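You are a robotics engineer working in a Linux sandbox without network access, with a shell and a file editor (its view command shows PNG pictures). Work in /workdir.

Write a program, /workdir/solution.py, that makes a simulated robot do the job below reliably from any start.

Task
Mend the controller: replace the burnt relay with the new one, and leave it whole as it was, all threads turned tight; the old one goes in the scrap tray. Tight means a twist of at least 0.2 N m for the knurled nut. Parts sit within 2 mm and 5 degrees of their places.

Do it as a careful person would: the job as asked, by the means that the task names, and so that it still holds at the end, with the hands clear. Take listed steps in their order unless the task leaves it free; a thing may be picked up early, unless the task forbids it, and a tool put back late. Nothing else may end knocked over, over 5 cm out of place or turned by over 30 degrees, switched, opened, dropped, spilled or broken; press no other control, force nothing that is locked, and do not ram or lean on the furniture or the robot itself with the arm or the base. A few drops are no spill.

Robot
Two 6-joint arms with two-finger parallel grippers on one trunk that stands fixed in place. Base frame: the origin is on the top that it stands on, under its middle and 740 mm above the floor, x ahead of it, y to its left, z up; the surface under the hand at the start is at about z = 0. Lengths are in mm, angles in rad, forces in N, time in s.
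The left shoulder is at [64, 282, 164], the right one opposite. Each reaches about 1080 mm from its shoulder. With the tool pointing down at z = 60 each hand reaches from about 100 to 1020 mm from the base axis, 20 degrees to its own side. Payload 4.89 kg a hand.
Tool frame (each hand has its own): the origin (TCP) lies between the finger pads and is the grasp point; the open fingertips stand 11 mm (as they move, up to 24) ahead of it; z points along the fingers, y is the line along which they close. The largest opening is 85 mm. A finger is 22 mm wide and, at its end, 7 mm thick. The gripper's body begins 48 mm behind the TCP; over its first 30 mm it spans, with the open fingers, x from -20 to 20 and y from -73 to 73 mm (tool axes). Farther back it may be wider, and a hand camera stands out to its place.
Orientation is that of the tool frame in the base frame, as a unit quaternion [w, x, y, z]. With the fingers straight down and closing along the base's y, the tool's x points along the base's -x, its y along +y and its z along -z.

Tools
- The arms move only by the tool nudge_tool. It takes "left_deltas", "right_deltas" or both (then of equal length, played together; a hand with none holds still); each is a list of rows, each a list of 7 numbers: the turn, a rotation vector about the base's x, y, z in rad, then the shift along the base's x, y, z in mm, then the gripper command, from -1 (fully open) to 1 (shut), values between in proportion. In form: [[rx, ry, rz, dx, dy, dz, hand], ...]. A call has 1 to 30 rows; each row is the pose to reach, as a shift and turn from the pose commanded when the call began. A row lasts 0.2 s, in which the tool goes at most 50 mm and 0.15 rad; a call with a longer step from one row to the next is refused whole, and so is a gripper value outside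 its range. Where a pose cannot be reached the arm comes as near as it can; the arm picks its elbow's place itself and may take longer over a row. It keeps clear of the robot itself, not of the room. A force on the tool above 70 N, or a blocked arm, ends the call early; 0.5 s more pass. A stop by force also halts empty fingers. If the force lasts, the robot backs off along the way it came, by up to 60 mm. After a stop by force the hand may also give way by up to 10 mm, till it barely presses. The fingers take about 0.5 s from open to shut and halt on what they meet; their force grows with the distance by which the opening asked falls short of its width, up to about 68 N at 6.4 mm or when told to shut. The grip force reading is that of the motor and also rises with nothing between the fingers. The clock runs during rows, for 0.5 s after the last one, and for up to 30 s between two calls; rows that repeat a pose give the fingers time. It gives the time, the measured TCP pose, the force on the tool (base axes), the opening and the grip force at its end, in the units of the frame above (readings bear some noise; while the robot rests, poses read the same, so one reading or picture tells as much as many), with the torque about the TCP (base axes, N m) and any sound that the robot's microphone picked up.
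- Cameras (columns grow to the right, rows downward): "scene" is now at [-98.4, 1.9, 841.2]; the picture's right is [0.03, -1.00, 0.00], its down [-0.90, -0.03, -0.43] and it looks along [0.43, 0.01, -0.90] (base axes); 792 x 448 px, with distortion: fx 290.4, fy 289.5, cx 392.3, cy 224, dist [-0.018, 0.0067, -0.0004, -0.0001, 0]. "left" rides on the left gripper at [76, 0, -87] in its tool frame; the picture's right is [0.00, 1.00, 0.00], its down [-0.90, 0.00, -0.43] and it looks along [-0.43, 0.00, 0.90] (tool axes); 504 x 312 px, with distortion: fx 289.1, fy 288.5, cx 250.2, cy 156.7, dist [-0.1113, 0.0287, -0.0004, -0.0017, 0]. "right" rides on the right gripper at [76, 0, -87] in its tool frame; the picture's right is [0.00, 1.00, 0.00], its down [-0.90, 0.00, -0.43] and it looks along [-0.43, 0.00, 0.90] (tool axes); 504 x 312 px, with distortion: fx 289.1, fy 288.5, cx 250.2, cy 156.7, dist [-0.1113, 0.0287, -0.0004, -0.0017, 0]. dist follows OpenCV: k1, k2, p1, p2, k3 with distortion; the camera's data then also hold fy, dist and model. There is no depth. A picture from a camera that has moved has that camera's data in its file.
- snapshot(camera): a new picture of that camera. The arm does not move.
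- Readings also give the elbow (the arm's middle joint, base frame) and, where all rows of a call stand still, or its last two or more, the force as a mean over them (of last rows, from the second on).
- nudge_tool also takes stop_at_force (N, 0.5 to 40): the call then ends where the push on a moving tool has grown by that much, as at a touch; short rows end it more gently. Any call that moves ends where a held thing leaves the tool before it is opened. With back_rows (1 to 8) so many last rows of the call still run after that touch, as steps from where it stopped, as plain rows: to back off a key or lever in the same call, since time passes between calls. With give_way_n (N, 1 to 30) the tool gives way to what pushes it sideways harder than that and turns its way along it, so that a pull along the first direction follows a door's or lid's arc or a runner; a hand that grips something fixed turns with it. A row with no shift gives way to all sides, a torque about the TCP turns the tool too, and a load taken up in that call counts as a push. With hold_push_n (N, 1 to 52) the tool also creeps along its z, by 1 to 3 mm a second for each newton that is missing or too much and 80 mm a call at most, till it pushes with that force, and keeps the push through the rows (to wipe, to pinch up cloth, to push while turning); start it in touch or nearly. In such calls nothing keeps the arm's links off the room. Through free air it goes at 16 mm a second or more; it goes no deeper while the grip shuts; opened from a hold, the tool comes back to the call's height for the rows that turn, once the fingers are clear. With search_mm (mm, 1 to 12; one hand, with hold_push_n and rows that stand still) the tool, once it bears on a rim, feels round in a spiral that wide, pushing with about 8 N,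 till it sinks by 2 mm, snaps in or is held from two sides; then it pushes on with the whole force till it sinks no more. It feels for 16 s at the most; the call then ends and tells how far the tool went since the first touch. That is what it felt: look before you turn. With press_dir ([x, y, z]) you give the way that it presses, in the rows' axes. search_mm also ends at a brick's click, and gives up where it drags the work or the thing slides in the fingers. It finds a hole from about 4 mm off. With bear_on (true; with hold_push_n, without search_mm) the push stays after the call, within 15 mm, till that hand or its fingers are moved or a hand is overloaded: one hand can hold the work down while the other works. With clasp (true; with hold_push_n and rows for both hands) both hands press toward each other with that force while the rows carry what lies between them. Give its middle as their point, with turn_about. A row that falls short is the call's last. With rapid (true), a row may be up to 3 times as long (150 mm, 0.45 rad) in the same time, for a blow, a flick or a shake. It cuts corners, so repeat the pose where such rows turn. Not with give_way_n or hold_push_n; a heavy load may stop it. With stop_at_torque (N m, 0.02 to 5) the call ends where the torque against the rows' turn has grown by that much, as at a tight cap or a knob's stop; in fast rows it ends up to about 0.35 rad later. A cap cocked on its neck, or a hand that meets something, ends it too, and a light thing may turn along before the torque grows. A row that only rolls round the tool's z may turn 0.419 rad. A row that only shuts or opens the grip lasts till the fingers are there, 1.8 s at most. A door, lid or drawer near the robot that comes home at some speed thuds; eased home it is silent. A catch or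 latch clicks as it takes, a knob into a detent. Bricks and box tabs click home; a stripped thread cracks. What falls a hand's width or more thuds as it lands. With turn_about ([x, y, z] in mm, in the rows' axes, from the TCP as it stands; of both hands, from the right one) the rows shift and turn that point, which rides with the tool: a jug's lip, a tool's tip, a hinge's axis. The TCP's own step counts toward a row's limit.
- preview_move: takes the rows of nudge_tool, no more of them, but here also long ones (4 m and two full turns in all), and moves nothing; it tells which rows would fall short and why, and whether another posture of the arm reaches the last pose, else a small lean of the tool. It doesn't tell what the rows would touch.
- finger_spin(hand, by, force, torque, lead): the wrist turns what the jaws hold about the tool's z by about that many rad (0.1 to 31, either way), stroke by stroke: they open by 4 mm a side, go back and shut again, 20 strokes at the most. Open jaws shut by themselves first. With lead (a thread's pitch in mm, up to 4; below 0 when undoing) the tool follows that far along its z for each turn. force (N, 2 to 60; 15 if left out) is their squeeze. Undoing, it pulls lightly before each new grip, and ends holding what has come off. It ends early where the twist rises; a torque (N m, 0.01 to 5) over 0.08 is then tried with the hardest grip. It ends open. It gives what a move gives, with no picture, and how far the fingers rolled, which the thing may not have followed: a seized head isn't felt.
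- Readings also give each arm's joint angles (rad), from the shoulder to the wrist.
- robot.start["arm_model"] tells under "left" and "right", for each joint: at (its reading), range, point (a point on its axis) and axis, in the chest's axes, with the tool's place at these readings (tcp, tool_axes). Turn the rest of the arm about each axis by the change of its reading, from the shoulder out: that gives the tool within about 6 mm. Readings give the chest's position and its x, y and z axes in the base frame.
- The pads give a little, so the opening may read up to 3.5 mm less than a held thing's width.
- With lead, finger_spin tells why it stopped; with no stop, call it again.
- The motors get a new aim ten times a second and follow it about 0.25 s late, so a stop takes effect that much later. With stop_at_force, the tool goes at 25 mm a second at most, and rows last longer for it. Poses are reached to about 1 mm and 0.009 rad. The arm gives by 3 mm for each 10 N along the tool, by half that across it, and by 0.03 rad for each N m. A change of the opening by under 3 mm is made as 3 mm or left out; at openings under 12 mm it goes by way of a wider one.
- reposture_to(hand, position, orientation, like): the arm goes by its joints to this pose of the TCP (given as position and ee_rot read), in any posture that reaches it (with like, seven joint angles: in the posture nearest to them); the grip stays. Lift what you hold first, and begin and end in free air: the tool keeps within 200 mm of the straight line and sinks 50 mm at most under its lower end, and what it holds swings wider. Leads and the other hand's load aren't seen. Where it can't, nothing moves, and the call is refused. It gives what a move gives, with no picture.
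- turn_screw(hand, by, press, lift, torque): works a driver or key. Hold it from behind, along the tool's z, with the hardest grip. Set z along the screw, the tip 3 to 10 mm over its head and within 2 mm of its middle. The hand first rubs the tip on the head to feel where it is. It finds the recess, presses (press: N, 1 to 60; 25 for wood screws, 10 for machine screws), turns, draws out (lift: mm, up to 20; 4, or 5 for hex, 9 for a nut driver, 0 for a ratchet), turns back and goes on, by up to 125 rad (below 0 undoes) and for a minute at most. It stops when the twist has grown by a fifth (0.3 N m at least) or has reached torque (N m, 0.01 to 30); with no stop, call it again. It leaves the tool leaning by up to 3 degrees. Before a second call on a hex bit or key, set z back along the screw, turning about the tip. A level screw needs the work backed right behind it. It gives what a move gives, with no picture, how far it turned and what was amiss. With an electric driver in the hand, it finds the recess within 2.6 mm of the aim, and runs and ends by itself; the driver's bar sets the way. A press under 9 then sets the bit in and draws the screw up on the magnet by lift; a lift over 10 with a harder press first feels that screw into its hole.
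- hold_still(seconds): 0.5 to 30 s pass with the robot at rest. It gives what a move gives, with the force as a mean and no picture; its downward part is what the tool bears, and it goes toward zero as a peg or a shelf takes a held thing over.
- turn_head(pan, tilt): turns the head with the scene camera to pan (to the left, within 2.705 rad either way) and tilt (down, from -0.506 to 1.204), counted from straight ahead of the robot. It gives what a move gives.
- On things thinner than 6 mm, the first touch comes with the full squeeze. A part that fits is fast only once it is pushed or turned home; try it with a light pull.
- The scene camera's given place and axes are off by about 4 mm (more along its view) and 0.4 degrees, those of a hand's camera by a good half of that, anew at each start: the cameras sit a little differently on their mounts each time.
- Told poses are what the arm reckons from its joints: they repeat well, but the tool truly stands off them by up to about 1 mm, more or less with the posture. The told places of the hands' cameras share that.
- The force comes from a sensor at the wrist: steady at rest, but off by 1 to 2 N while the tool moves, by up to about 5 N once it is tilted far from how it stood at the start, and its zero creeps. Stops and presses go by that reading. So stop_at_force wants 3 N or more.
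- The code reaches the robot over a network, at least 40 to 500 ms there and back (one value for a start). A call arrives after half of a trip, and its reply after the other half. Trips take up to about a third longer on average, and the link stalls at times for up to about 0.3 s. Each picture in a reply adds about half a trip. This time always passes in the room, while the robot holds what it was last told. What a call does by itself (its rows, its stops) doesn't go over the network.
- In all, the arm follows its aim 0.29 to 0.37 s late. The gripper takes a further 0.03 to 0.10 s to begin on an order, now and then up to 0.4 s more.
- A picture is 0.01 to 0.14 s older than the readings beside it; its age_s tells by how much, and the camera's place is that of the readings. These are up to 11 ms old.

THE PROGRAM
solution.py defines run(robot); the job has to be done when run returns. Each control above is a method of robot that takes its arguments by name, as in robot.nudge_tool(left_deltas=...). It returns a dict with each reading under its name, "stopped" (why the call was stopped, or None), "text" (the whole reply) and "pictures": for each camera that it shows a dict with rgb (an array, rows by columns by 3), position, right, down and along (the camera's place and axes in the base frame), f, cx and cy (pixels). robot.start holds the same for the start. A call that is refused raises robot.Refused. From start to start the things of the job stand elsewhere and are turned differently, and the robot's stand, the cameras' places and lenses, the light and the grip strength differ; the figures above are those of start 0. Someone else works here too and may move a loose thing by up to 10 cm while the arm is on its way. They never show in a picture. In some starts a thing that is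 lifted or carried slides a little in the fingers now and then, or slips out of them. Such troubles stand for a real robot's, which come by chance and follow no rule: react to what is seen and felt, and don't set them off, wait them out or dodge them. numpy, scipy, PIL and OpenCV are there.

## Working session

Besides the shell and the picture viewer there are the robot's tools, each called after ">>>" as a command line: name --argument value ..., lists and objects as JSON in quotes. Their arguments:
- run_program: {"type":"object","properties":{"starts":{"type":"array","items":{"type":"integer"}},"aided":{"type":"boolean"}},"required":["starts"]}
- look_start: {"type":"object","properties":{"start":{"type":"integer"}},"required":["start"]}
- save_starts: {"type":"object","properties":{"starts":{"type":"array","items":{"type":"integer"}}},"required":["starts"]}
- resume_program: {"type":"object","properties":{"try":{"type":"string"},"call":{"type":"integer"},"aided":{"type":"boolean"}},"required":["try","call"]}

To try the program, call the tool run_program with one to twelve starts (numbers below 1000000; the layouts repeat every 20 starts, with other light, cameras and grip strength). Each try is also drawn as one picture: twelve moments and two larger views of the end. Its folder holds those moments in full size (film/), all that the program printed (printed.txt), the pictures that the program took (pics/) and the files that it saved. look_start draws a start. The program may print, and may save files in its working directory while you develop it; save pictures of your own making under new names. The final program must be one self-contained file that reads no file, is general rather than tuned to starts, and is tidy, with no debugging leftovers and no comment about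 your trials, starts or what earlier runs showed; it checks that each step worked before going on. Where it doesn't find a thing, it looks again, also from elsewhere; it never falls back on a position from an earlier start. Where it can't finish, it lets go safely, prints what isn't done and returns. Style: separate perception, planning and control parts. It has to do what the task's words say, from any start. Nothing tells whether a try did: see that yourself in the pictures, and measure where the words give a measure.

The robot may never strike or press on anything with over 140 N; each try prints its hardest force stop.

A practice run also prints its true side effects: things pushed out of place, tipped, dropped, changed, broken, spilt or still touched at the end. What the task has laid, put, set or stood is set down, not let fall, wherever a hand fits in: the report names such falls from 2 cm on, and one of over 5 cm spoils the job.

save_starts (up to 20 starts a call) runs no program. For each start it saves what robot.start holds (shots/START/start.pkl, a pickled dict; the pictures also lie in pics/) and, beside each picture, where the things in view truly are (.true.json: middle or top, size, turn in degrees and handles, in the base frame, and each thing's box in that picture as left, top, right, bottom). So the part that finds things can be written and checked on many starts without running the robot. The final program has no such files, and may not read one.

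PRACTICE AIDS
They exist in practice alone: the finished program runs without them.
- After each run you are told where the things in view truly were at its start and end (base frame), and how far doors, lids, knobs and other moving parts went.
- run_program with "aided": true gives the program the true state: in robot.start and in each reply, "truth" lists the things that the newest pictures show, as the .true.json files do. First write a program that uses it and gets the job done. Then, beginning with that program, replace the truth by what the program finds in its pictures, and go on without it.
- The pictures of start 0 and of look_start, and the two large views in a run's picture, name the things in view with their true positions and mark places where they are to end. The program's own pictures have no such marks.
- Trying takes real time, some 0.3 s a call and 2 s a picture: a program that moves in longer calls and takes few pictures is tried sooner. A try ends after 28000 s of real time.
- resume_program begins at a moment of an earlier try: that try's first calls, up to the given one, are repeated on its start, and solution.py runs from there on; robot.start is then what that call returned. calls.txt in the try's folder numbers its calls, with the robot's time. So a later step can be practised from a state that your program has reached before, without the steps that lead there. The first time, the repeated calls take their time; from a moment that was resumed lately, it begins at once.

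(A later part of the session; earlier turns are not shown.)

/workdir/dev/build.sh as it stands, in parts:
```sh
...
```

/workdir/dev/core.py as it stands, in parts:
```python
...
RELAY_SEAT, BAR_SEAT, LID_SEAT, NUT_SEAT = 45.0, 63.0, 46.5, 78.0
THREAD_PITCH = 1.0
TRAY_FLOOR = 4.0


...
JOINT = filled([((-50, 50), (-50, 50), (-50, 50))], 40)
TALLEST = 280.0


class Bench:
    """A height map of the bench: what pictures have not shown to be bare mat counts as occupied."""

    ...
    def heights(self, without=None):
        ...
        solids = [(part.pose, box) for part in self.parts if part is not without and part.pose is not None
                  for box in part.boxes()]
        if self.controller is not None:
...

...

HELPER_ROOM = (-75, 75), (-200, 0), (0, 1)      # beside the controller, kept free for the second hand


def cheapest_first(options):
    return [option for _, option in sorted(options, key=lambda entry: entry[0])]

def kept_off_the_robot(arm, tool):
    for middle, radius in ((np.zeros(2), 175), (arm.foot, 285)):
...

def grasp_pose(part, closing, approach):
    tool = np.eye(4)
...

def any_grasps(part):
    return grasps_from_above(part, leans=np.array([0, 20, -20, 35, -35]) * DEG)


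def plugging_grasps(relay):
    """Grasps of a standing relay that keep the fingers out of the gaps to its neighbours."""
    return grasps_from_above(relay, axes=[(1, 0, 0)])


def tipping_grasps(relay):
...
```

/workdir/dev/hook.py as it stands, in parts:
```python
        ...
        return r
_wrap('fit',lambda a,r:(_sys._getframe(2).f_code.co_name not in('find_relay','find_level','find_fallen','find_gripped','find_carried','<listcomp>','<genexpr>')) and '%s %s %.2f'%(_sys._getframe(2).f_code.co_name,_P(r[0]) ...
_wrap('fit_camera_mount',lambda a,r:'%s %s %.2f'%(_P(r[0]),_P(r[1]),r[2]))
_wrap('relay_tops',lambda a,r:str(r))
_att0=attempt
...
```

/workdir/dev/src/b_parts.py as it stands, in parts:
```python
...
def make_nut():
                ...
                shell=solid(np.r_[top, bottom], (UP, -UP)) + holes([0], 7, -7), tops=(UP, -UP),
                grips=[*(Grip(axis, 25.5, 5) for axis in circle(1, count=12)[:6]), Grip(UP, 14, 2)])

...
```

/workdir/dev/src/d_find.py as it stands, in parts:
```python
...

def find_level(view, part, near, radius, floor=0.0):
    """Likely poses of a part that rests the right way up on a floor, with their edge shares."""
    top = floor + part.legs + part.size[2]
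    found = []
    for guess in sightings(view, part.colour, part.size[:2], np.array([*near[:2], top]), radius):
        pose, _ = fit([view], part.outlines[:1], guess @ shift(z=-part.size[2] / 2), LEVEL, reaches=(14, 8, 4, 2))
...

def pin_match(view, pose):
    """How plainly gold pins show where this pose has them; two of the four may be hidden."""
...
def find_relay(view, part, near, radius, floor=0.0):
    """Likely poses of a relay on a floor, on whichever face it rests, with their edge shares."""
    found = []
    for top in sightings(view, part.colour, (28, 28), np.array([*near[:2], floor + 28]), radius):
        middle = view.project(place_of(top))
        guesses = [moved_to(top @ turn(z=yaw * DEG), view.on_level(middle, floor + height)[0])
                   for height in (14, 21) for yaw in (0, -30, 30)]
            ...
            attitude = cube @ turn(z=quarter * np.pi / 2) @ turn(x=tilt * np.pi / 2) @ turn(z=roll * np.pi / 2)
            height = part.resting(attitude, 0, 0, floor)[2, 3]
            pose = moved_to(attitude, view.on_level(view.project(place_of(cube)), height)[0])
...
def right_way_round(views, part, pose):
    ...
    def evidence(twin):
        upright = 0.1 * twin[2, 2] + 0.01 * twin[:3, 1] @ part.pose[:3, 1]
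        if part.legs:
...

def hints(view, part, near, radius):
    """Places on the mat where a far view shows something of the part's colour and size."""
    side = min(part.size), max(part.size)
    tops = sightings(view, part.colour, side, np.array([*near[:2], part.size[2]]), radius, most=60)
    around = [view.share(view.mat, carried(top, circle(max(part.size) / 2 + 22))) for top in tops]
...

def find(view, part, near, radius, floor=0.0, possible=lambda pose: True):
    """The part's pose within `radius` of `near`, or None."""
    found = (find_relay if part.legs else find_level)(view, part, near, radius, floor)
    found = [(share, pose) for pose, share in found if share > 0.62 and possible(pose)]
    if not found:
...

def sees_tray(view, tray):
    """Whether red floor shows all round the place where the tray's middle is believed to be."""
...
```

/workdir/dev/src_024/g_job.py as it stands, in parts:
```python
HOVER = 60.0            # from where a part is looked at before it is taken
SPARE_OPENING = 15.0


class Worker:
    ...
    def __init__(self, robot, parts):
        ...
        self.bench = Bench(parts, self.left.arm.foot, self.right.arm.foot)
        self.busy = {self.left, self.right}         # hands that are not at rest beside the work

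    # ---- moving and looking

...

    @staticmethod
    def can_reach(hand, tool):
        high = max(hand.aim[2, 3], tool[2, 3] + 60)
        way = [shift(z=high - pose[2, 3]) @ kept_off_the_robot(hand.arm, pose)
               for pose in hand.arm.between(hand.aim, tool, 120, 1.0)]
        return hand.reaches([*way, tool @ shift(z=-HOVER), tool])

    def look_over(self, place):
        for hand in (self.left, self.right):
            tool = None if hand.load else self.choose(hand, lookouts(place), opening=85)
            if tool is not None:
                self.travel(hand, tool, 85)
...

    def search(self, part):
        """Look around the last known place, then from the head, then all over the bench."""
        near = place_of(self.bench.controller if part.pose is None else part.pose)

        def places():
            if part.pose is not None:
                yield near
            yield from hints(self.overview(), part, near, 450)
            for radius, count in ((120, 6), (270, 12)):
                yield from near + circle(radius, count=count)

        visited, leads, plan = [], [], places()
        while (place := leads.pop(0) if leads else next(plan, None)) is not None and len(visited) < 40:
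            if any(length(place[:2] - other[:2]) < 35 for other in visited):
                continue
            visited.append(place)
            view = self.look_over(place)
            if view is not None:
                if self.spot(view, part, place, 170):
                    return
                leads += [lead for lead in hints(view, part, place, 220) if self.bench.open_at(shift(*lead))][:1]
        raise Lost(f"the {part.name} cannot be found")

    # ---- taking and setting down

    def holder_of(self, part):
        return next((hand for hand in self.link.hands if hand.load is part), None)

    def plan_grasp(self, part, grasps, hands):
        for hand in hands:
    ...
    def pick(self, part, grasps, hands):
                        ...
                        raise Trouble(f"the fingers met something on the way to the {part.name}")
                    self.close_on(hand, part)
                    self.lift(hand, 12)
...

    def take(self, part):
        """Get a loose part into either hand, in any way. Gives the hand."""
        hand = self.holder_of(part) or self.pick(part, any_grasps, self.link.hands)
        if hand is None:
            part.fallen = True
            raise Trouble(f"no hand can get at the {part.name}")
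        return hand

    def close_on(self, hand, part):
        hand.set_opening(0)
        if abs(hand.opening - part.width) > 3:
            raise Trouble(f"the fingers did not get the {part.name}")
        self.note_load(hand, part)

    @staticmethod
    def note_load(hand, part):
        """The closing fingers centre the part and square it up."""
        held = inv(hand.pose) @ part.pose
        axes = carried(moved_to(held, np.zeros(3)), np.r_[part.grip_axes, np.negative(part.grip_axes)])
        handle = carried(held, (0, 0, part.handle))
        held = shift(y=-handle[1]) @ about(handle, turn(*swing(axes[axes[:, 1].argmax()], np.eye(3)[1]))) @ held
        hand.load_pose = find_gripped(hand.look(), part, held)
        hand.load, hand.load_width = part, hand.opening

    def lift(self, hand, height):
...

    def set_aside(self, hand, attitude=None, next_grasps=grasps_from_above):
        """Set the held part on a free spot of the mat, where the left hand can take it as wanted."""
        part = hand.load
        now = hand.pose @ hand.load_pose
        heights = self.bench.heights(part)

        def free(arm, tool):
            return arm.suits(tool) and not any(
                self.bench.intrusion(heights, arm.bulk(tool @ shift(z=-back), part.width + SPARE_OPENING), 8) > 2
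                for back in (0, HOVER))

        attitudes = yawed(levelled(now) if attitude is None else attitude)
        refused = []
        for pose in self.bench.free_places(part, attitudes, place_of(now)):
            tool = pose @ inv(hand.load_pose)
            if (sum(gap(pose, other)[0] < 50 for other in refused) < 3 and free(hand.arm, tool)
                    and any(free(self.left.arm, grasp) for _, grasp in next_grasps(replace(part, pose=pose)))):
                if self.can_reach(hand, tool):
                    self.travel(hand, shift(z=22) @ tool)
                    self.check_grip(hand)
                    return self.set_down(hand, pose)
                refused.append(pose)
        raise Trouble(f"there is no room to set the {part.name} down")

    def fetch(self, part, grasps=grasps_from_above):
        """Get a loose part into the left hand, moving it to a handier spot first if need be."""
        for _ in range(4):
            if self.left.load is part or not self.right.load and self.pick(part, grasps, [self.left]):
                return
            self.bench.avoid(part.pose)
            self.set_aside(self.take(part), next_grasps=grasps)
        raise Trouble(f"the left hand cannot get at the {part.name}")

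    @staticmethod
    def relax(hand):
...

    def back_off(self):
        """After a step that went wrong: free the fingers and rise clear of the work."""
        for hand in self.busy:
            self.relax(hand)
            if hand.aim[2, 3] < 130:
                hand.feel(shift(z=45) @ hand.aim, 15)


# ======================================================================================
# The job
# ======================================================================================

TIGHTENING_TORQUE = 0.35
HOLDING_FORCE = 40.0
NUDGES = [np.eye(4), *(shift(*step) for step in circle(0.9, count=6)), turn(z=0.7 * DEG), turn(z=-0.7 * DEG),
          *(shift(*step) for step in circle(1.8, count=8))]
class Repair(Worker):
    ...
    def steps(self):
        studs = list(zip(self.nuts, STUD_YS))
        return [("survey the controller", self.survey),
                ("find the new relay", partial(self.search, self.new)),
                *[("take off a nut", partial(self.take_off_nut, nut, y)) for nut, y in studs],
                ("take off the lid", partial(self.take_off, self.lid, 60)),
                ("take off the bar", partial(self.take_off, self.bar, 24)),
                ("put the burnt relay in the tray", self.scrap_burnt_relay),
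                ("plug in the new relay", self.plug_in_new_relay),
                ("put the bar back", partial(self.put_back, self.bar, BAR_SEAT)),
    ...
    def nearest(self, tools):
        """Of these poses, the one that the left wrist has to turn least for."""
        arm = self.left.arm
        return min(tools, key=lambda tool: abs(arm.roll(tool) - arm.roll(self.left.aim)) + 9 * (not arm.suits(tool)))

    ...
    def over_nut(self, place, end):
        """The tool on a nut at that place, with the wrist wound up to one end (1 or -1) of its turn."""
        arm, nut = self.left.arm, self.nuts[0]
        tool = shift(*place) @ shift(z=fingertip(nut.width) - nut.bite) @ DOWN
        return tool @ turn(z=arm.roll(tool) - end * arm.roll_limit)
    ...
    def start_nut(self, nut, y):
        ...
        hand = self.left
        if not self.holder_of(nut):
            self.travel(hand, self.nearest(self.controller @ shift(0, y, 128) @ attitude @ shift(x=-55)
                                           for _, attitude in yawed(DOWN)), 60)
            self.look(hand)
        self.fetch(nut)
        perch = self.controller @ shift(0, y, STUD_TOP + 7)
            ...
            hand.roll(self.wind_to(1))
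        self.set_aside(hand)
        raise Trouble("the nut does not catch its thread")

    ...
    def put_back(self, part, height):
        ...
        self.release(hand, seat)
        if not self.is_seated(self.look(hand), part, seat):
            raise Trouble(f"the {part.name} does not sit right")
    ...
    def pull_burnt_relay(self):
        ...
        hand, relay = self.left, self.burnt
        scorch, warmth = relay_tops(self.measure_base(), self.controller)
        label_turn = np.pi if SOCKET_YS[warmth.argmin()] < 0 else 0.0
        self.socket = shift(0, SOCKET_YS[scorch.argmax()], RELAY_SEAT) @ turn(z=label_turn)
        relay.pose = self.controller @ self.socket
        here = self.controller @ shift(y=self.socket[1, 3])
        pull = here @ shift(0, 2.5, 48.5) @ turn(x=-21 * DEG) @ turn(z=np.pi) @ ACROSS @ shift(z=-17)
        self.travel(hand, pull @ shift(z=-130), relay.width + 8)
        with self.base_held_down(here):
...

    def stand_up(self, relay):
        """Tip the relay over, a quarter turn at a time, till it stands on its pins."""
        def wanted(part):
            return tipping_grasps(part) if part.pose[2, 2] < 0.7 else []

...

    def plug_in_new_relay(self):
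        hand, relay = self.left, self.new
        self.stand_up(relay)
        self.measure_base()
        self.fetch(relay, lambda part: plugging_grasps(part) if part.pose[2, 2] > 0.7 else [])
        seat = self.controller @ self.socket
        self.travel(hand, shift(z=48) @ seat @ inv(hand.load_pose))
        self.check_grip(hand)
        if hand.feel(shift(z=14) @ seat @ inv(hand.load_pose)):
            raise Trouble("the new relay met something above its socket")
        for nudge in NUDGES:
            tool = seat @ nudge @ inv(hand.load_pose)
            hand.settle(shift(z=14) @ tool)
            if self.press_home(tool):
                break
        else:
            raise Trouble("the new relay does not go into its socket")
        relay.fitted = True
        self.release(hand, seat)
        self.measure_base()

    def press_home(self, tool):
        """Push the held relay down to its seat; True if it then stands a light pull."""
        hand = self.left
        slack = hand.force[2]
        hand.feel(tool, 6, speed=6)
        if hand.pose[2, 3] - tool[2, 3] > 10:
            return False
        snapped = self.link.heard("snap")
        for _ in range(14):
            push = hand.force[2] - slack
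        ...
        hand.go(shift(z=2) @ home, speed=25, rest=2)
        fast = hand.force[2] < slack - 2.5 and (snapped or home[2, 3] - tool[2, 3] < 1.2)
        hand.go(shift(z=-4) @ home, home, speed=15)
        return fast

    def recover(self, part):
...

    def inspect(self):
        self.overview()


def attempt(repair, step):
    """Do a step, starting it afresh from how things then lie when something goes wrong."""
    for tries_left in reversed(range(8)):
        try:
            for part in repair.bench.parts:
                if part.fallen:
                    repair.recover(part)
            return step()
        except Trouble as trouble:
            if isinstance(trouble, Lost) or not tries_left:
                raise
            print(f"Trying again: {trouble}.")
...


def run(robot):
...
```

```bash
cd /workdir/dev && python3 - <<'E'
from ed import F
F('d').r('''def sees_tray''','''def sees_in_tray(view, tray, part):
    """Whether the tray's red floor shows all over, save where the part is believed to lie."""
    floor = carried(tray.pose, corners(range(-40, 41, 10), range(-50, 51, 10), [TRAY_FLOOR - tray.size[2] / 2]))
    body = carried(part.pose, corners(*[(-8, 0, 8)] * 3))
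    return view.share(view.red, floor) > 0.6 and view.share(view.red, body) < 0.3


def sees_tray''').w()
s=open('src/d_find.py').read().rstrip('\n')+'\n\n\n'; open('src/d_find.py','w').write(s)
F('e').r("for box in part.boxes()]","for box in part.bulk or [part.box()]]").f('grasp_pose','''
def grasp_pose(part, grip, closing, approach, along=0.0):
    tool = shift(*carried(part.pose @ shift(y=along), grip.spot) + approach * (grip.bite - fingertip(grip.width)))
    tool[:3, :3] = np.c_[np.cross(closing, approach), closing, approach]
    return tool
''').f('grasps_from_above','''
def grasps_from_above(part, grips=None, leans=(0,), plays=(0,)):
    """Grasps with their costs, closing along those of the part's axes that do not stand steeply."""
    grasps = []
    for grip, sign, lean in itertools.product(grips or part.grips, (1, -1), leans):
        closing, handle = sign * part.pose[:3, :3] @ grip.axis, part.pose[:3, :3] @ grip.spot
        if abs(closing[2]) > 0.75:
            continue
        down = closing * closing[2] - UP
        approach = turn(*closing * lean)[:3, :3] @ down / length(down)
        if approach @ handle <= -0.75 * length(handle):
            grasps += [(LEAN_COST * length(swing(approach, -UP)) + abs(along),
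                        grasp_pose(part, grip, closing, approach, along)) for along in {grip.play * n for n in plays}]
    return grasps
''').f('any_grasps','''
def any_grasps(part):
    """Grasps of all kinds; a lean costs as much when the part is laid down as when it is taken."""
    grasps = []
    for cost, tool in grasps_from_above(part, None, np.array([0, 15, -15, 30, -30, 44, -44]) * DEG, (0, 1, -1)):
        later = LEAN_COST * min(length(swing(-tool[:3, 2], part.pose[:3, :3] @ top)) for top in part.tops)
        grasps += [(np.hypot(cost, later) + 5 * abs(x), tool @ shift(x=x)) for x in (0, 6, -6)]
    return grasps
''').f('plugging_grasps','''
def stands(relay):
    return relay.pose[2, 2] > 0.7
''').f('tipping_grasps','''
def relay_grasps(relay):
    """Grasps that lead on to plugging the relay in.

    A standing relay is taken so that the fingers stay out of the gaps to its neighbours; any other
    half way between its upper face and the one that is to come up next.
    """
    if stands(relay):
        return grasps_from_above(relay, relay.grips[:1])
    faces = [relay.pose[:3, 2]] if relay.pose[2, 2] > -0.7 else [*relay.pose[:3, :2].T, *-relay.pose[:3, :2].T]
    tools = [grasp_pose(relay, relay.grips[0], np.cross(UP, face), -(UP + face) / np.sqrt(2)) for face in faces]
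    return [(0, shift(z=2) @ tool @ shift(z=1.5)) for tool in tools]
''').f('levelled','''
def levelled(attitude, tops=SIDES, up=UP):
    """The attitude turned so that the top that points nearest to `up` lies level."""
    normals = np.asarray(tops) @ attitude[:3, :3].T
    return turn(*swing(normals[(normals @ up).argmax()], UP)) @ attitude


def laid_flat(part, tool, load_pose):
    """The attitude nearest to lying flat that a hand can give its load without leaning too far."""
    flat = levelled(tool @ load_pose, part.tops, -tool[:3, 2])
    lean = swing((flat @ inv(load_pose))[:3, 2], -UP)
    return turn(*lean * (1 - MOST_LEAN / max(length(lean), MOST_LEAN))) @ flat
''').f('lookouts','''
def lookouts(place, height=170, yaws=range(0, 360, 30)):
    """Tool poses, with costs, from which the hand's camera has a clear view of the place."""
    return [(2 * abs(x - 15) + abs(y), shift(place[0], place[1], height) @ turn(z=yaw * DEG) @ DOWN @ shift(x, y))
            for yaw, x, y in corners(yaws, (15, -55, 65), (0, -70, 70, -140, 140))]
''').r('''def cheapest_first''','''def cheapest_first''').r('''HELPER_ROOM = (-75, 75), (-200, 0), (0, 1)      # beside the controller, kept free for the second hand


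''','').r('''TALLEST = 280.0
''','''TALLEST = 280.0
HELPER_ROOM = (-75, 75), (-200, 0), (0, 1)      # beside the controller, kept free for the second hand
MOST_LEAN = 46 * DEG
LEAN_COST = 200.0
''').w()

s=open('src/g_job.py').read()
i=s.index('# ======================================================================================\n# The job')
open('src/h_job.py','w').write(s[i:]); open('src/g_work.py','w').write(s[:i])
import os; os.remove('src/g_job.py')

g=F('g')
g.r('''HOVER = 60.0            # from where a part is looked at before it is taken
SPARE_OPENING = 15.0
''','''# ======================================================================================
# Handling parts
# ======================================================================================

HOVER = 60.0            # from where a part is looked at before it is taken
SPARE_OPENING = 15.0
''').r('''         # hands that are not at rest beside the work
''','''         # hands that are not at rest beside the work
        self.botched = []                           # grasps that have not worked
''').f('choose','''
    def choose(self, hand, options, part=None, leeway=12):
        """Of tool poses with costs, the best that the hand can take up, touching nothing but the part."""
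        heights = self.bench.heights(part)
        rated = []
        for cost, tool in options:
            if hand.arm.suits(tool):
                width = hand.load_width if hand.load else part.grip_of(tool).width if part else 70
                intrusion = self.bench.intrusion(heights, hand.arm.bulk(tool, width + SPARE_OPENING), 2)
                if intrusion < leeway:
                    roll = hand.arm.roll(tool)
                    cost += 30 * intrusion + 15 * abs(roll - hand.arm.roll(hand.aim)) + 60 * (abs(roll) > 2.6)
                    rated.append((cost + 150 * sum(alike(tool, other) for other in self.botched), tool))
        if rated:
            self.make_room_for(hand)
        return next((tool for tool in cheapest_first(rated)[:12] if self.can_reach(hand, tool)), None)
''').f('look_over','''
    def look_from(self, options, hands):
        for hand in hands:
            tool = self.choose(hand, options)
            if tool is not None:
                self.travel(hand, tool, None if hand.load else 85)
                return self.look(hand)
        return None

    def look_over(self, place):
        return self.look_from(lookouts(place), self.link.hands)

    def look_around(self, place):
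        """Views of the place from several sides, all with the same camera."""
        sides = [lookouts(place, 190, (yaw, yaw + 20)) for yaw in (-150, -60, 30, 120)]
        for hand in self.link.hands:
            views = [view for options in sides if (view := self.look_from(options, [hand]))]
            if len(views) > 1:
                return views
        return []
''').f('spot','''
    def look_alikes(self, part):
        """The other parts in sight that a picture may show in the same colour."""
        return [other for other in self.bench.parts
                if other is not part and other.pose is not None and other.grips and not other.fallen
                and (other.size == part.size or not other.fitted and (other.colour == "grey") == (part.colour == "grey"))]

    def is_other(self, part, pose):
        return any(other.size == part.size and gap(pose, other.pose)[0] < 13 for other in self.look_alikes(part))

    def spot(self, view, part, near, radius):
        """Look for a part that lies level on the mat; True if its pose is now known."""
        def possible(pose):
            return not part.grips or self.bench.open_at(pose) and not self.is_other(part, pose)

        pose = find(view, part, near, radius, possible)
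        if pose is not None:
            part.pose, part.fallen = pose, False
            self.bench.explain(pose, part.box(), 14)
        return pose is not None

    def spot_anyhow(self, views, part, near):
        """Look for a part that may lie anyhow; True if its pose is now known."""
        pose = find_anyhow(views, part, near, 170, self.look_alikes(part))
        if pose is None or self.is_other(part, pose):
            return False
        flat = part.resting(levelled(pose, part.tops), *pose[:2, 3])
        part.fallen = length(carried(flat - pose, part.shell[0].points)).max() > 3.5
        part.pose = pose if part.fallen else flat
        self.bench.explain(pose, part.box(), 8)
        return True
''').f('search','''
    def search(self, part):
        """Look at the last known place, then from the head, then all over the bench."""
        near = place_of(self.bench.controller if part.pose is None else part.pose)

        def places():
            if part.pose is not None:
                yield near, True
            yield from ((place, True) for place in hints(self.overview(), part, near, 450))
            yield from ((near + step, False) for step in np.r_[circle(120, count=6), circle(270, count=12)])

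        visited, leads, plan = [], [], places()
        while (entry := leads.pop(0) if leads else next(plan, None)) and len(visited) < 12:
            place, likely = entry
            if any(length(place[:2] - other[:2]) < 35 for other in visited):
                continue
            visited += [place] * likely
            views = self.look_around(place) if likely and part.fallen else []
            if views and self.spot_anyhow(views, part, place):
                return
            for view in views or filter(None, [self.look_over(place)]):
                if self.spot(view, part, place, 170):
                    return
                leads += [(lead, True) for lead in hints(view, part, place, 220)[:1] if self.bench.open_at(shift(*lead))]
        if part.fallen or not part.grips:
            raise Lost(f"the {part.name} cannot be found")
        part.fallen = True
        raise Trouble(f"the {part.name} does not lie level anywhere")
''').f('holder_of','').f('plan_grasp','').f('pick','''
    def pick(self, hand, part, grasps, leeway=12):
        """Take a loose part after a fresh look at it; False if none of the grasps fits."""
        tool = self.choose(hand, grasps(part), part, leeway)
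        for _ in range(6):
            if tool is None:
                return False
            self.travel(hand, tool @ shift(z=-HOVER), part.grip_of(tool).width + SPARE_OPENING)
            if not part.fallen:
                if not self.spot(self.look(hand), part, place_of(part.pose), 130):
                    self.search(part)
                tool = self.choose(hand, grasps(part), part, leeway)
            if tool is not None and np.less(gap(tool @ shift(z=-HOVER), hand.aim), (20, 20 * DEG)).all():
                self.grasp(hand, part, tool)
                self.lift(hand)
                return True
        raise Trouble(f"the {part.name} does not stay where it was seen")
''').f('take','''
    def take(self, part):
        """Get a loose part into either hand, in any way. Gives the hand."""
        for leeway, hand in itertools.product((12, 40), self.link.hands):
            if hand.load is part or self.pick(hand, part, any_grasps, leeway):
                return hand
        part.fallen = True
        raise Trouble(f"no hand can get at the {part.name}")

    def botch(self, part, tool, what):
        """The trouble to raise for a failed grasp; a loose part is then looked for afresh."""
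        if part.fallen:
            self.botched.append(tool)
        part.fallen = not part.fitted
        return Trouble(f"{what} the {part.name}")

    def grasp(self, hand, part, tool):
        hand.settle(tool @ shift(z=-38 if part.fallen else -22), speed=150)
        if hand.feel(tool):
            if gap(hand.pose, tool)[0] > 5:
                raise self.botch(part, tool, "the fingers met something on the way to")
            hand.go(hand.aim @ shift(z=-1.5))
        self.close_on(hand, part)
''').f('close_on','''
    def close_on(self, hand, part):
        hand.set_opening(0)
        if abs(hand.opening - part.grip_of(hand.pose).width) > 3:
            raise self.botch(part, hand.aim, "the fingers did not get")
        self.note_load(hand, part)
''').f('note_load','''
    @staticmethod
    def note_load(hand, part):
        """The closing fingers centre the part and square it up."""
        held, grip, pads = inv(hand.pose) @ part.pose, part.grip_of(hand.pose), 18 * UP
        axis = held[:3, :3] @ grip.axis
        axis *= np.sign(axis[1])
        centred = shift(*axis * (axis @ (pads - carried(held, grip.spot)))) @ held
        hand.load_pose = find_gripped(hand.look(), part, about(pads, turn(*swing(axis, SIDES[1]))) @ centred)
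        hand.load, hand.load_width = part, hand.opening
''').f('lift','''
    def lift(self, hand):
        """Raise the held part, by feel, till it is clear of all around it."""
        part, start = hand.load, hand.aim
        body = carried(part.pose, filled([part.box()]))
        if hand.feel(shift(z=max(self.bench.intrusion(self.bench.heights(part), body, 5), 12)) @ start, 6):
            hand.feel(start, 10)
            self.release(hand, part.pose)
            raise self.botch(part, start, "something holds back")
        part.fitted = False
''').f('set_aside','''
    def set_aside(self, hand, attitude=None, next_grasps=grasps_from_above):
        """Set the held part on a free spot of the mat, where the left hand can take it as wanted."""
        part = hand.load
        heights = self.bench.heights(part)

        def free(arm, tool):
            if not arm.suits(tool):
                return False
            points = np.concatenate([arm.bulk(tool @ shift(z=-back), hand.load_width + SPARE_OPENING)
                                     for back in (0, HOVER)])
            return self.bench.intrusion(heights, points + 10 * UP, 16) == 0

        attitudes = yawed(laid_flat(part, hand.pose, hand.load_pose) if attitude is None else attitude)
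        refused = []
        for pose in self.bench.free_places(part, attitudes, place_of(hand.pose @ hand.load_pose)):
            tool = pose @ inv(hand.load_pose)
            if (sum(gap(pose, other)[0] < 50 for other in refused) < 3 and free(hand.arm, tool)
                    and any(free(self.left.arm, grasp) for _, grasp in next_grasps(replace(part, pose=pose)))):
                if self.can_reach(hand, tool):
                    self.travel(hand, shift(z=22) @ tool)
                    self.check_grip(hand)
                    return self.set_down(hand, pose)
                refused.append(pose)
        raise Trouble(f"there is no room to set the {part.name} down")
''').f('fetch','''
    def fetch(self, part, grasps=grasps_from_above):
        """Get a loose part into the left hand, moving it to a handier spot first if need be."""
        for _ in range(4):
            if self.pick(self.left, part, grasps):
                return
            self.bench.avoid(part.pose)
            self.set_aside(self.take(part), next_grasps=grasps)
        raise Trouble(f"the left hand cannot get at the {part.name}")
''').f('back_off','''
    def back_off(self):
        """After a step that went wrong: free the fingers and draw them clear of the work."""
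        for hand in self.busy:
            self.relax(hand)
            if hand.aim[2, 3] < 150:
                hand.feel(shift(z=45) @ hand.aim if hand.load else hand.aim @ shift(z=-45), 15)

    def empty_hands(self):
        for hand in self.link.hands:
            if hand.load:
                self.set_aside(hand)
''').w()
F('e').r('''def kept_off_the_robot''','''def alike(tool, other):
    """Whether two tool poses put the fingers in much the same places."""
    return gap(tool, other)[0] < 9 and abs(np.diag(inv(tool) @ other)).min() > np.cos(20 * DEG)


def kept_off_the_robot''').w()
d=F('d')
d.r("def find(view, part, near, radius, floor=0.0, possible=lambda pose: True):","def find(view, part, near, radius, possible):").r("(view, part, near, radius, floor)\n","(view, part, near, radius)\n").r(", radius, floor=0.0):",", radius):",2)
d.r('''rests the right way up on a floor, with their edge shares."""
    top = floor + part.legs + part.size[2]
''','''rests the right way up on the mat, with their edge shares."""
''').r("np.array([*near[:2], top])","np.array([*near[:2], part.size[2]])").r("a relay on a floor,","a relay on the mat,").r("floor + 28","28").r("floor + height","height").r("0, 0, floor)","0, 0)").r('''"""The part's pose within `radius` of `near`, or None."""''','''"""The pose of a part that lies level on the mat within `radius` of `near`, or None."""''')
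d.r("upright = 0.1 * twin[2, 2] + 0.01 * twin[:3, 1] @ part.pose[:3, 1]","upright = 0.1 * twin[2, 2] - (0 if part.pose is None else 0.01 * gap(twin, part.pose)[1])").w()

h=F('h')
h.r('''("take off a nut", partial(self.take_off_nut, nut, y)) for nut, y in studs],''','''("take off a nut", partial(self.take_off_nut, nut)) for nut in self.nuts],''').r("self.lid, 60)","self.lid)").r("self.bar, 24)","self.bar)").r('''        studs = list(zip(self.nuts, STUD_YS))
''','').r("for nut, y in studs]","for nut, y in zip(self.nuts, STUD_YS)]")
h.r("nut.width","NUT_WIDTH",0).r('''        arm, nut = self.left.arm, self.nuts[0]
        tool = shift(*place) @ shift(z=fingertip(NUT_WIDTH) - nut.bite) @ DOWN''','''        arm = self.left.arm
        tool = shift(*place) @ shift(z=fingertip(NUT_WIDTH) - NUT_BITE) @ DOWN''')
h.f('take_off_nut','''
    def take_off_nut(self, nut):
        if nut.fitted:
            self.unscrew(nut)
            self.set_aside(self.left)
''').r('''        if not self.holder_of(nut):
            self.travel(hand, self.nearest(self.controller @ shift(0, y, 128) @ attitude @ shift(x=-55)
                                           for _, attitude in yawed(DOWN)), 60)
            self.look(hand)
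''','').r('''        self.set_aside(hand)
        raise Trouble("the nut does not catch''','''        raise Trouble("the nut does not catch''').f('take_off','''
    def grip_in_place(self, part):
        """Close the left hand on a part that sits in the controller."""
        def best_grasp():
            return self.nearest(tool for _, tool in grasps_from_above(part, part.grips[:1]))

        self.travel(self.left, best_grasp() @ shift(z=-HOVER), part.grips[0].width + SPARE_OPENING)
        self.refine(self.look(self.left), part, part.pose)
        self.grasp(self.left, part, best_grasp())

    def take_off(self, part):
        if part.fitted:
            self.grip_in_place(part)
            self.lift(self.left)
            self.set_aside(self.left)
''').r('''        part.fallen = True
        self.release(hand, seat)
        if not self.is_seated(self.look(hand), part, seat):
            raise Trouble(f"the {part.name} does not sit right")
''','''        self.leave_seated(seat)
''').f('is_seated','''
    def leave_seated(self, seat):
        """Let go of the part and see that it stays in its seat. Gives the view."""
        part = self.left.load
        part.fallen = True
        self.release(self.left, seat)
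        view = self.look(self.left)
        pose, share = fit([view], part.outlines, seat, LEVEL, reaches=(4, 3, 2, 1.5))
        if share < 0.6 or np.greater(gap(pose, seat), (2, 3 * DEG)).any():
            raise Trouble(f"the {part.name} does not seem to sit right")
        part.pose, part.fitted, part.fallen = pose, True, False
        return view
''').f('scrap_burnt_relay','''
    def is_in_tray(self, part):
        return np.less(abs(place_of(inv(self.tray.pose) @ part.pose)), (36, 50, 14)).all()

    def scrap_burnt_relay(self):
        relay = self.burnt
        if relay.fitted:
            self.pull_burnt_relay()
        if not self.is_in_tray(relay):
            self.lay_in_tray(self.take(relay))
        view = self.look_over(place_of(self.tray.pose)) or self.overview()
        if not sees_in_tray(view, self.tray, relay):
            self.search(self.tray)
            relay.fallen = True
            raise Trouble("the burnt relay does not show in the tray")

    def lay_in_tray(self, hand):
        part, tray = hand.load, self.tray
        for _ in range(4):
            places = [(cost, part.resting(attitude, *tray.pose[:2, 3], TRAY_FLOOR) @ inv(hand.load_pose))
                      for cost, attitude in yawed(laid_flat(part, hand.pose, hand.load_pose))]
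            tool = self.choose(hand, places, part)
            if tool is None:
                break
            place = tool @ hand.load_pose
            self.travel(hand, shift(z=25) @ tool)
            if sees_tray(self.check_grip(hand), tray):
                return self.set_down(hand, place)
            view = self.look_from(lookouts(place_of(tray.pose), 130), [hand])
            if view is None or not self.spot(view, tray, place_of(tray.pose), 150):
                break
        self.set_aside(hand)
        self.search(tray)
        raise Trouble(f"the {part.name} could not be taken to the tray")
''').r('''        scorch, warmth = relay_tops(self.measure_base(), self.controller)
        label_turn = np.pi if SOCKET_YS[warmth.argmin()] < 0 else 0.0
        self.socket = shift(0, SOCKET_YS[scorch.argmax()], RELAY_SEAT) @ turn(z=label_turn)
        relay.pose = self.controller @ self.socket
''','''        view = self.measure_base()
        self.socket = find_burnt_socket(view, self.controller)
        relay.pose = self.controller @ self.socket
''').r("relay.width + 8","relay.size[0] + 8").f('stand_up','''
    def fetch_standing(self, relay):
        """Tip the relay over, a quarter turn at a time, till it stands on its pins, and take it so."""
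        hand = self.left
        for _ in range(6):
            self.fetch(relay, relay_grasps)
            if stands(relay):
                return
            tipped = turn(*-hand.pose[:3, 1] * np.pi / 2) @ hand.pose @ hand.load_pose
            self.set_aside(hand, levelled(tipped), relay_grasps)
        raise Trouble(f"the {relay.name} cannot be stood up")
''').f('plug_in_new_relay','''
    def plug_in_new_relay(self):
        relay = self.new
        self.measure_base()
        seat = self.controller @ self.socket
        if relay.fitted:
            self.grip_in_place(relay)
            relay.fitted = False
            home = self.press_home(seat @ inv(self.left.load_pose))
        else:
            self.fetch_standing(relay)
            home = self.insert(seat)
        if not home:
            raise Trouble("the new relay does not go into its socket")
        self.leave_seated(seat)
        self.measure_base()

    def insert(self, seat):
        hand = self.left
        self.travel(hand, shift(z=48) @ seat @ inv(hand.load_pose))
        self.check_grip(hand)
        if hand.feel(shift(z=14) @ seat @ inv(hand.load_pose)):
            return False
        for nudge in NUDGES:
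            tool = seat @ nudge @ inv(hand.load_pose)
            hand.settle(shift(z=14) @ tool)
            if self.press_home(tool):
                return True
        return False
''').r('''        """Push the held relay down to its seat; True if it then stands a light pull."""''','''        """Push the held relay down to its seat; True if two of snap, depth and a light pull say so."""''').r('''        fast = hand.force[2] < slack - 2.5 and (snapped or home[2, 3] - tool[2, 3] < 1.2)
        hand.go(shift(z=-4) @ home, home, speed=15)
        return fast
''','''        signs = [snapped, home[2, 3] - tool[2, 3] < 1.2, hand.force[2] < slack - 2.5]
        hand.go(shift(z=-4) @ home, home, speed=15)
        return sum(signs) > 1
''').f('recover','''
    # ---- mishaps and the end

    def recover(self, part):
        """Find a part that has got away, and lay it level on the mat unless it has dropped into place."""
        for _ in range(5):
            self.search(part)
            if not part.fallen or self.dropped_into_place(part):
                part.fallen = False
                return
            spot = place_of(inv(self.controller) @ part.pose)
            if part in self.nuts and min(np.hypot(spot[0], spot[1] - y) for y in STUD_YS) < 2:
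                self.unscrew(part)
            self.set_aside(self.take(part))
        raise Trouble(f"the {part.name} does not come to lie level")

    def dropped_into_place(self, part):
        if part in self.nuts or part in (self.burnt, self.new) and self.socket is None:
            return False
        seat = {self.lid: shift(z=LID_SEAT), self.bar: shift(z=BAR_SEAT)}.get(part, self.socket)
        off = inv(self.controller @ seat) @ part.pose
        end_for_end = part is not self.new and off[1, 1] < 0
        part.fitted = (length(off[:2, 3]) < 2.5 and off[2, 3] < 2 + part.legs
                       and length(turn_of(off @ turn(z=np.pi * end_for_end))) < 3 / max(part.size) + DEG)
        return part.fitted or part is self.burnt and self.is_in_tray(part)

    def tidy_up(self):
        self.empty_hands()
        for part in self.bench.parts:
            if part.fallen:
                self.recover(part)
''').f('inspect','''
    def inspect(self):
        self.scrap_burnt_relay()
        self.travel(self.left, self.controller @ shift(z=200) @ DOWN, 85)
        pose, share = fit([self.left.look()], CLOSED, self.controller, LEVEL, reaches=(3, 2, 1.5))
        if share < 0.6 or np.greater(gap(pose, self.controller), (2.5, 3 * DEG)).any():
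            raise Trouble("the controller does not look as it did")

    def withdraw(self):
        """Set down what is still held and take the hands clear of the work."""
        for action in (self.empty_hands, self.back_off, partial(self.rest, self.right), partial(self.rest, self.left)):
            with contextlib.suppress(Trouble):
                action()
''').r('''            for part in repair.bench.parts:
                if part.fallen:
                    repair.recover(part)
            return step()
        except Trouble as trouble:
            if isinstance(trouble, Lost) or not tries_left:
                raise
            print(f"Trying again: {trouble}.")
            with contextlib.suppress(Trouble):
                repair.back_off()
''','''            repair.tidy_up()
            return step()
        except Trouble as trouble:
            with contextlib.suppress(Trouble):
                repair.back_off()
            if isinstance(trouble, Lost) or not tries_left:
                raise
            print(f"Trying again: {trouble}.")
''').r('''closed and tight.")
''','''closed and tight.")
    repair.withdraw()
''').w()
F('b').r("THREAD_PITCH = 1.0\n","THREAD_PITCH = 1.0\nNUT_WIDTH, NUT_BITE = 25.5, 5.0\n").r("Grip(axis, 25.5, 5) for axis in circle(1, count=12)[:6])","Grip(axis, NUT_WIDTH, NUT_BITE) for axis in circle(1, count=24)[:12])").w()
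F('d').r('''def pin_match(''','''def find_burnt_socket(view, controller):
    """The scorched relay's seat in the controller's frame. Labels read away from the blue relay."""
    seats = [shift(0, y, RELAY_SEAT) for y in SOCKET_YS]
    blue = min(seats, key=lambda seat: top_warmth(view, controller @ seat).mean())
    return max(seats, key=lambda seat: scorch(view, controller @ seat)) @ turn(z=np.pi * (blue[1, 3] < 0))


def pin_match(''').w()
k=F('/workdir/dev/hook.py')
k.r("_wrap('relay_tops',lambda a,r:str(r))","_wrap('find_anyhow',lambda a,r:a[1].name+' '+_P(r)+('' if r is None else ' tilt %.0f'%(np.arccos(r[2,2].clip(-1,1))/DEG)))").r("'find_fallen',","'best_fit',").w()
E
cd ..; bash dev/build.sh; grep -n "\.width\b\|holder_of\|\.bite\|handle\b" dev/core.py | grep -v "grip" ; awk 'length>120{print FILENAME": "FNR}' dev/src/*.py
cat > dev/t11.py <<'E'
from v import *
import time
for run in sys.argv[1:]:
    V=[v for _,k,v in pics(run,'left look<survey')]; later=load(run,12)
    for v in V: v.camera=v.told_camera@later.d['err']
    C=later.d['controller']; parts=[]
    for n,p,_,_ in load(run,11).d['parts']:
        q=mk(n); q.pose=p; parts.append(q)
    for q,oth in ((parts[0],[parts[1]]),(parts[2],[]),(parts[6],[parts[2]])):
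        if q.pose is None: continue
        t=time.time(); f=find_anyhow(V,q,place_of(q.pose)+[30,20,0],170,oth)
        print(run,q.name,'%.1fs'%(time.time()-t),None if f is None else (place_of(f)-place_of(q.pose),'%.1f'%(length(swing(f[:3,2],q.pose[:3,2]))/DEG),'%.2f'%fit(V,q.shell,f,ANYHOW,reaches=(1.5,))[1]),'true share %.2f'%fit(V,q.shell,q.pose,ANYHOW,reaches=(2,1.5,))[1])
E
cd dev; python3 t11.py 024_start{0,5,10,12,14,19}
```

```text
1843 dev/core.py
863:        if approach @ handle <= -0.75 * length(handle):
dev/src/g_work.py: 101
dev/src/g_work.py: 150
024_start0 nut 1.3s None true share 0.28
024_start0 lid 3.3s (array([ 0.1, -0.1, -0. ]), '0.2', '0.86') true share 0.86
024_start0 new relay 2.3s (array([-0.3,  0.9, -0.6]), '0.9', '0.93') true share 0.93
024_start5 nut 1.3s None true share 0.43
024_start5 lid 3.5s (array([-0. , -0. , -0.1]), '0.1', '0.84') true share 0.84
024_start5 new relay 2.3s None true share 0.88
024_start10 nut 1.3s None true share 0.33
024_start10 lid 3.4s (array([-0.,  0., -0.]), '0.1', '0.89') true share 0.89
024_start10 new relay 2.2s None true share 0.96
024_start12 nut 1.6s None true share 0.86
024_start12 lid 3.6s (array([-0. , -0.1,  0. ]), '0.1', '0.87') true share 0.88
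024_start12 new relay 0.4s None true share 1.00
024_start14 nut 1.6s None true share 0.29
024_start14 lid 4.0s (array([-0.,  0.,  0.]), '0.1', '0.87') true share 0.88
024_start14 new relay 2.5s None true share 0.97
024_start19 nut 2.2s None true share 0.31
024_start19 lid 3.9s None true share 0.88
024_start19 new relay 2.7s (array([ 0.6, -0. , -0.2]), '0.5', '0.94') true share 0.95
```

```bash
cd /workdir/dev && cat >> v.py <<'E'
def crop(v,items,at,r=45,s=3):
    im=draw(v,items,s); c=(v.project(at)*s).astype(int); r=int(r*s)
    im=cv2.copyMakeBorder(im,2000,2000,2000,2000,0); c=np.clip(c,-1500,2500)+2000
    return im[c[1]-r:c[1]+r,c[0]-r:c[0]+r]
E
python3 - <<'E'
from v import *
ims=[]
for run,i in (('024_start0',0),('024_start14',0),('024_start5',6),('024_start14',6)):
    V=[v for _,k,v in pics(run,'left look<survey')]; later=load(run,12)
    for v in V: v.camera=v.told_camera@later.d['err']
    n,p,_,_=load(run,10).d['parts'][i]; q=mk(n); q.pose=p; print(P(p))
    ims+=[crop(v,[(q.shell,p,(0,255,0))],place_of(p)) for v in V]
out(ims,5)
E
```

```text
[270.9 131.2  78. ] r[ 0.   0.  -0.1]
[220.3 182.8  78. ] r[0.  0.  0.3]
[190.2 280.5  14. ] r[55.6 87.2 87.2]
[ 96.7 167.3  14. ] r[76.8 56.1 56.1]
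```

View /workdir/dev/out.png

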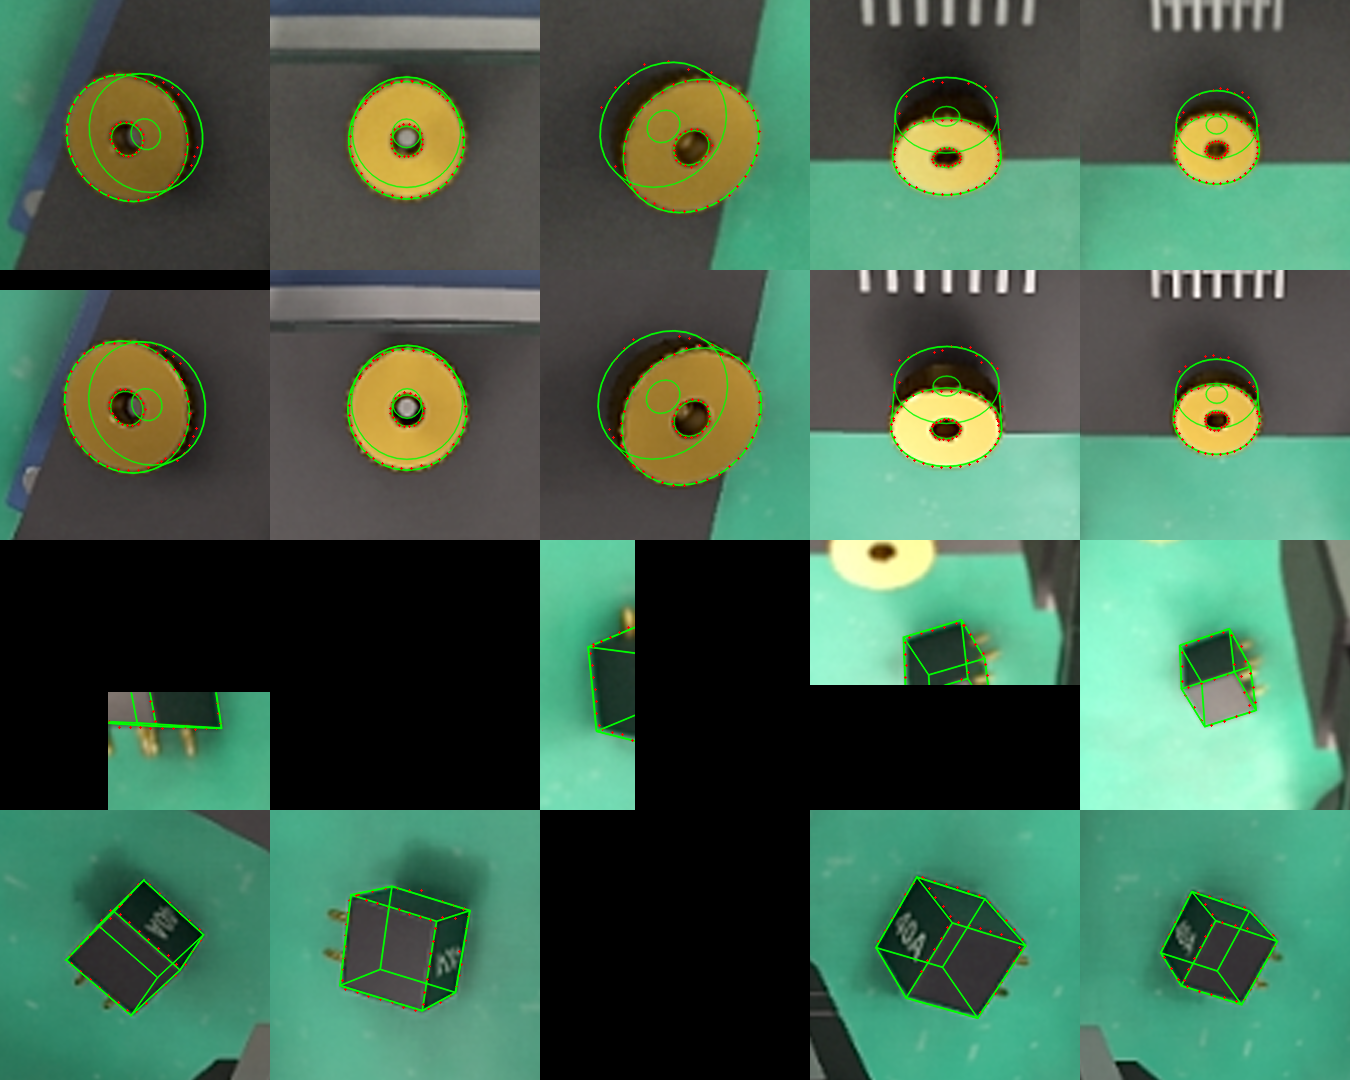

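```bash
cd /workdir/dev && python3 - <<'E'
from v import *
for run,i in (('024_start0',0),('024_start14',0)):
    V=[v for _,k,v in pics(run,'left look<survey')]; later=load(run,12)
    for v in V: v.camera=v.told_camera@later.d['err']
    for k in (10,11): n,p,_,_=load(run,k).d['parts'][i]; q=mk(n); q.pose=p; print(P(p))
    for r in ((2,),(2,1.5)):
        f,s=fit(V,q.shell,load(run,10).d['parts'][i][1],ANYHOW,reaches=r); print(P(f),s)
E
```

```text
[270.9 131.2  78. ] r[ 0.   0.  -0.1]
[271.  131.6  86.4] r[ 0.   0.  -0.1]
[270.8 131.3  77.8] r[-0.3  1.2  8. ] 0.8810020876826722
[270.8 131.3  77.8] r[-0.   0.9 16.5] 0.8833333333333333
[220.3 182.8  78. ] r[0.  0.  0.3]
[220.5 183.1  86.4] r[0.  0.  0.3]
[220.3 182.8  78.1] r[-0.4  0.4  2. ] 0.86875
[220.3 182.7  78.1] r[-0.8  0.7 -0.1] 0.8770833333333333
```

```bash
cd /workdir/dev && python3 - <<'E'
from ed import F
F('a').r("from scipy.spatial.transform","from scipy.spatial import ConvexHull\nfrom scipy.spatial.transform").w()
F('c').r('''        # the sides of yellow and gold parts mirror the mat, but stay short of blue
        brass = self.yellow | (blue < green / 2 - 4) & (red < 1.6 * green)
        self.likeness = {"yellow": 1.0 * brass, "gold": np.maximum(brass, 0.6 * self.gold),
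                         "grey": self.grey * np.clip(2.2 - 2 * lightness, 0, 1)}
''','''        # The parts' sides mirror the mat: yellow and gold ones stay short of blue, grey ones dark.
        brass = self.yellow | (blue < green / 2 - 4) & (red < 1.6 * green)
        dark = np.where(self.grey, 2.2 - 2 * lightness, self.mat * (3 - 6 * lightness)).clip(0, 1)
        self.likeness = {"yellow": 1.0 * brass, "gold": np.maximum(brass, 0.6 * self.gold), "grey": dark}
''').w()
F('d').f('colour_fits','''
def surface_samples(points, count, random):
    """Points spread over the convex body with these corners, and their normals."""
    hull = ConvexHull(points)
    facets = points[hull.simplices]
    areas = length(np.cross(facets[:, 1] - facets[:, 0], facets[:, 2] - facets[:, 0]))
    chosen = np.searchsorted(areas.cumsum(), (np.arange(count) + 0.5) * areas.sum() / count)
    weights = random.dirichlet([0.6] * 3, count)
    return (weights[..., None] * facets[chosen]).sum(axis=1), hull.equations[chosen, :3]


def colour_fits(views, masks, part, near, radius):
    """Poses of any tilt in which the part's surface falls on the masks, with scores, the best first."""
    def fill(points):
        return np.mean([view.read(mask, view.project(points)) for view, mask in zip(views, masks)], axis=0)

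    random = np.random.default_rng(0)
    probes, normals = surface_samples(part.shell[0].points, 90, random)
    steps = np.arange(-radius, radius, 5)
    grid = corners(near[0] + steps, near[1] + steps, range(5, 115, 5))
    odds = fill(grid).clip(0.01) ** 4
    places = random.choice(grid, 600, p=odds / odds.sum())
    turns = Rotation.from_quat(random.normal(size=(len(places), 4))).as_matrix()
    scores = np.full(len(places), -np.inf)
    for spread in np.geomspace(0.8, 0.04, 70):
        new_places = places + random.normal(size=places.shape) * spread * max(part.size) / 6
        new_turns = Rotation.from_rotvec(random.normal(size=places.shape) * spread).as_matrix() @ turns
        points = new_places[:, None] + probes @ new_turns.transpose(0, 2, 1)
        upward = 0.15 + (new_turns[:, 2] @ normals.T).clip(-0.1)
        new_scores = np.average(fill(points), 1, upward) + 0.02 * points[..., 2].min(axis=1).clip(None, 0)
        better = new_scores > scores
        places[better], turns[better], scores[better] = new_places[better], new_turns[better], new_scores[better]
        kept = np.argsort(-scores)[:max(len(scores) - 10, 120)]
        places, turns, scores = places[kept], turns[kept], scores[kept]
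    return [(shift(*place) @ turn(*Rotation.from_matrix(matrix).as_rotvec()), score)
            for place, matrix, score in zip(places, turns, scores)]
''').r('''    masks = [view.likeness[part.colour].astype(np.float32) for view in views]
    for view, mask in zip(views, masks):
        for other in others:
            mask *= 1 - 0.6 * view.silhouette(carried(other.pose, corners(*other.box())))
        mask[~view.clear] = 0.4
''','''    masks = [np.float32(view.clear * (view.likeness[part.colour] - 0.4)) for view in views]
    for (view, mask), other in itertools.product(zip(views, masks), others):
        mask *= 1 - view.silhouette(carried(other.pose, other.shell[0].points))
''').r("score > 0.45 and","score > 0.05 and").w()
E
cd ..; bash dev/build.sh; cd dev; sed -i 's/load(run,11)/load(run,10)/' t11.py; python3 t11.py 024_start{0,5,10,12,14,19}
```

```text
1851 dev/core.py
024_start0 nut 1.7s None true share 0.88
024_start0 lid 5.2s (array([ 0.1, -0.1, -0. ]), '0.2', '0.86') true share 0.86
024_start0 new relay 2.7s (array([-0.3,  0.9, -0.6]), '0.9', '0.93') true share 0.93
024_start5 nut 1.7s None true share 0.86
024_start5 lid 4.1s (array([ 0. , -1. ,  0.1]), '1.0', '0.80') true share 0.84
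024_start5 new relay 3.0s None true share 0.88
024_start10 nut 2.3s None true share 0.86
024_start10 lid 3.9s (array([-0.,  0., -0.]), '0.1', '0.89') true share 0.89
024_start10 new relay 2.5s (array([ 0.6, -0.1, -0.8]), '0.4', '0.96') true share 0.96
024_start12 nut 2.6s None true share 0.86
024_start12 lid 4.8s (array([-0. , -0.1,  0. ]), '0.0', '0.88') true share 0.88
024_start14 nut 1.8s None true share 0.88
024_start14 lid 3.7s (array([-0.,  0.,  0.]), '0.1', '0.87') true share 0.88
024_start14 new relay 2.3s (array([-0.4, -0.3, -0.8]), '0.4', '0.97') true share 0.97
024_start19 nut 1.4s None true share 0.87
024_start19 lid 3.3s (array([ 0.1, -0. , -0. ]), '0.2', '0.88') true share 0.88
024_start19 new relay 1.5s (array([ 0.5, -0.1, -0. ]), '0.4', '0.93') true share 0.95
```

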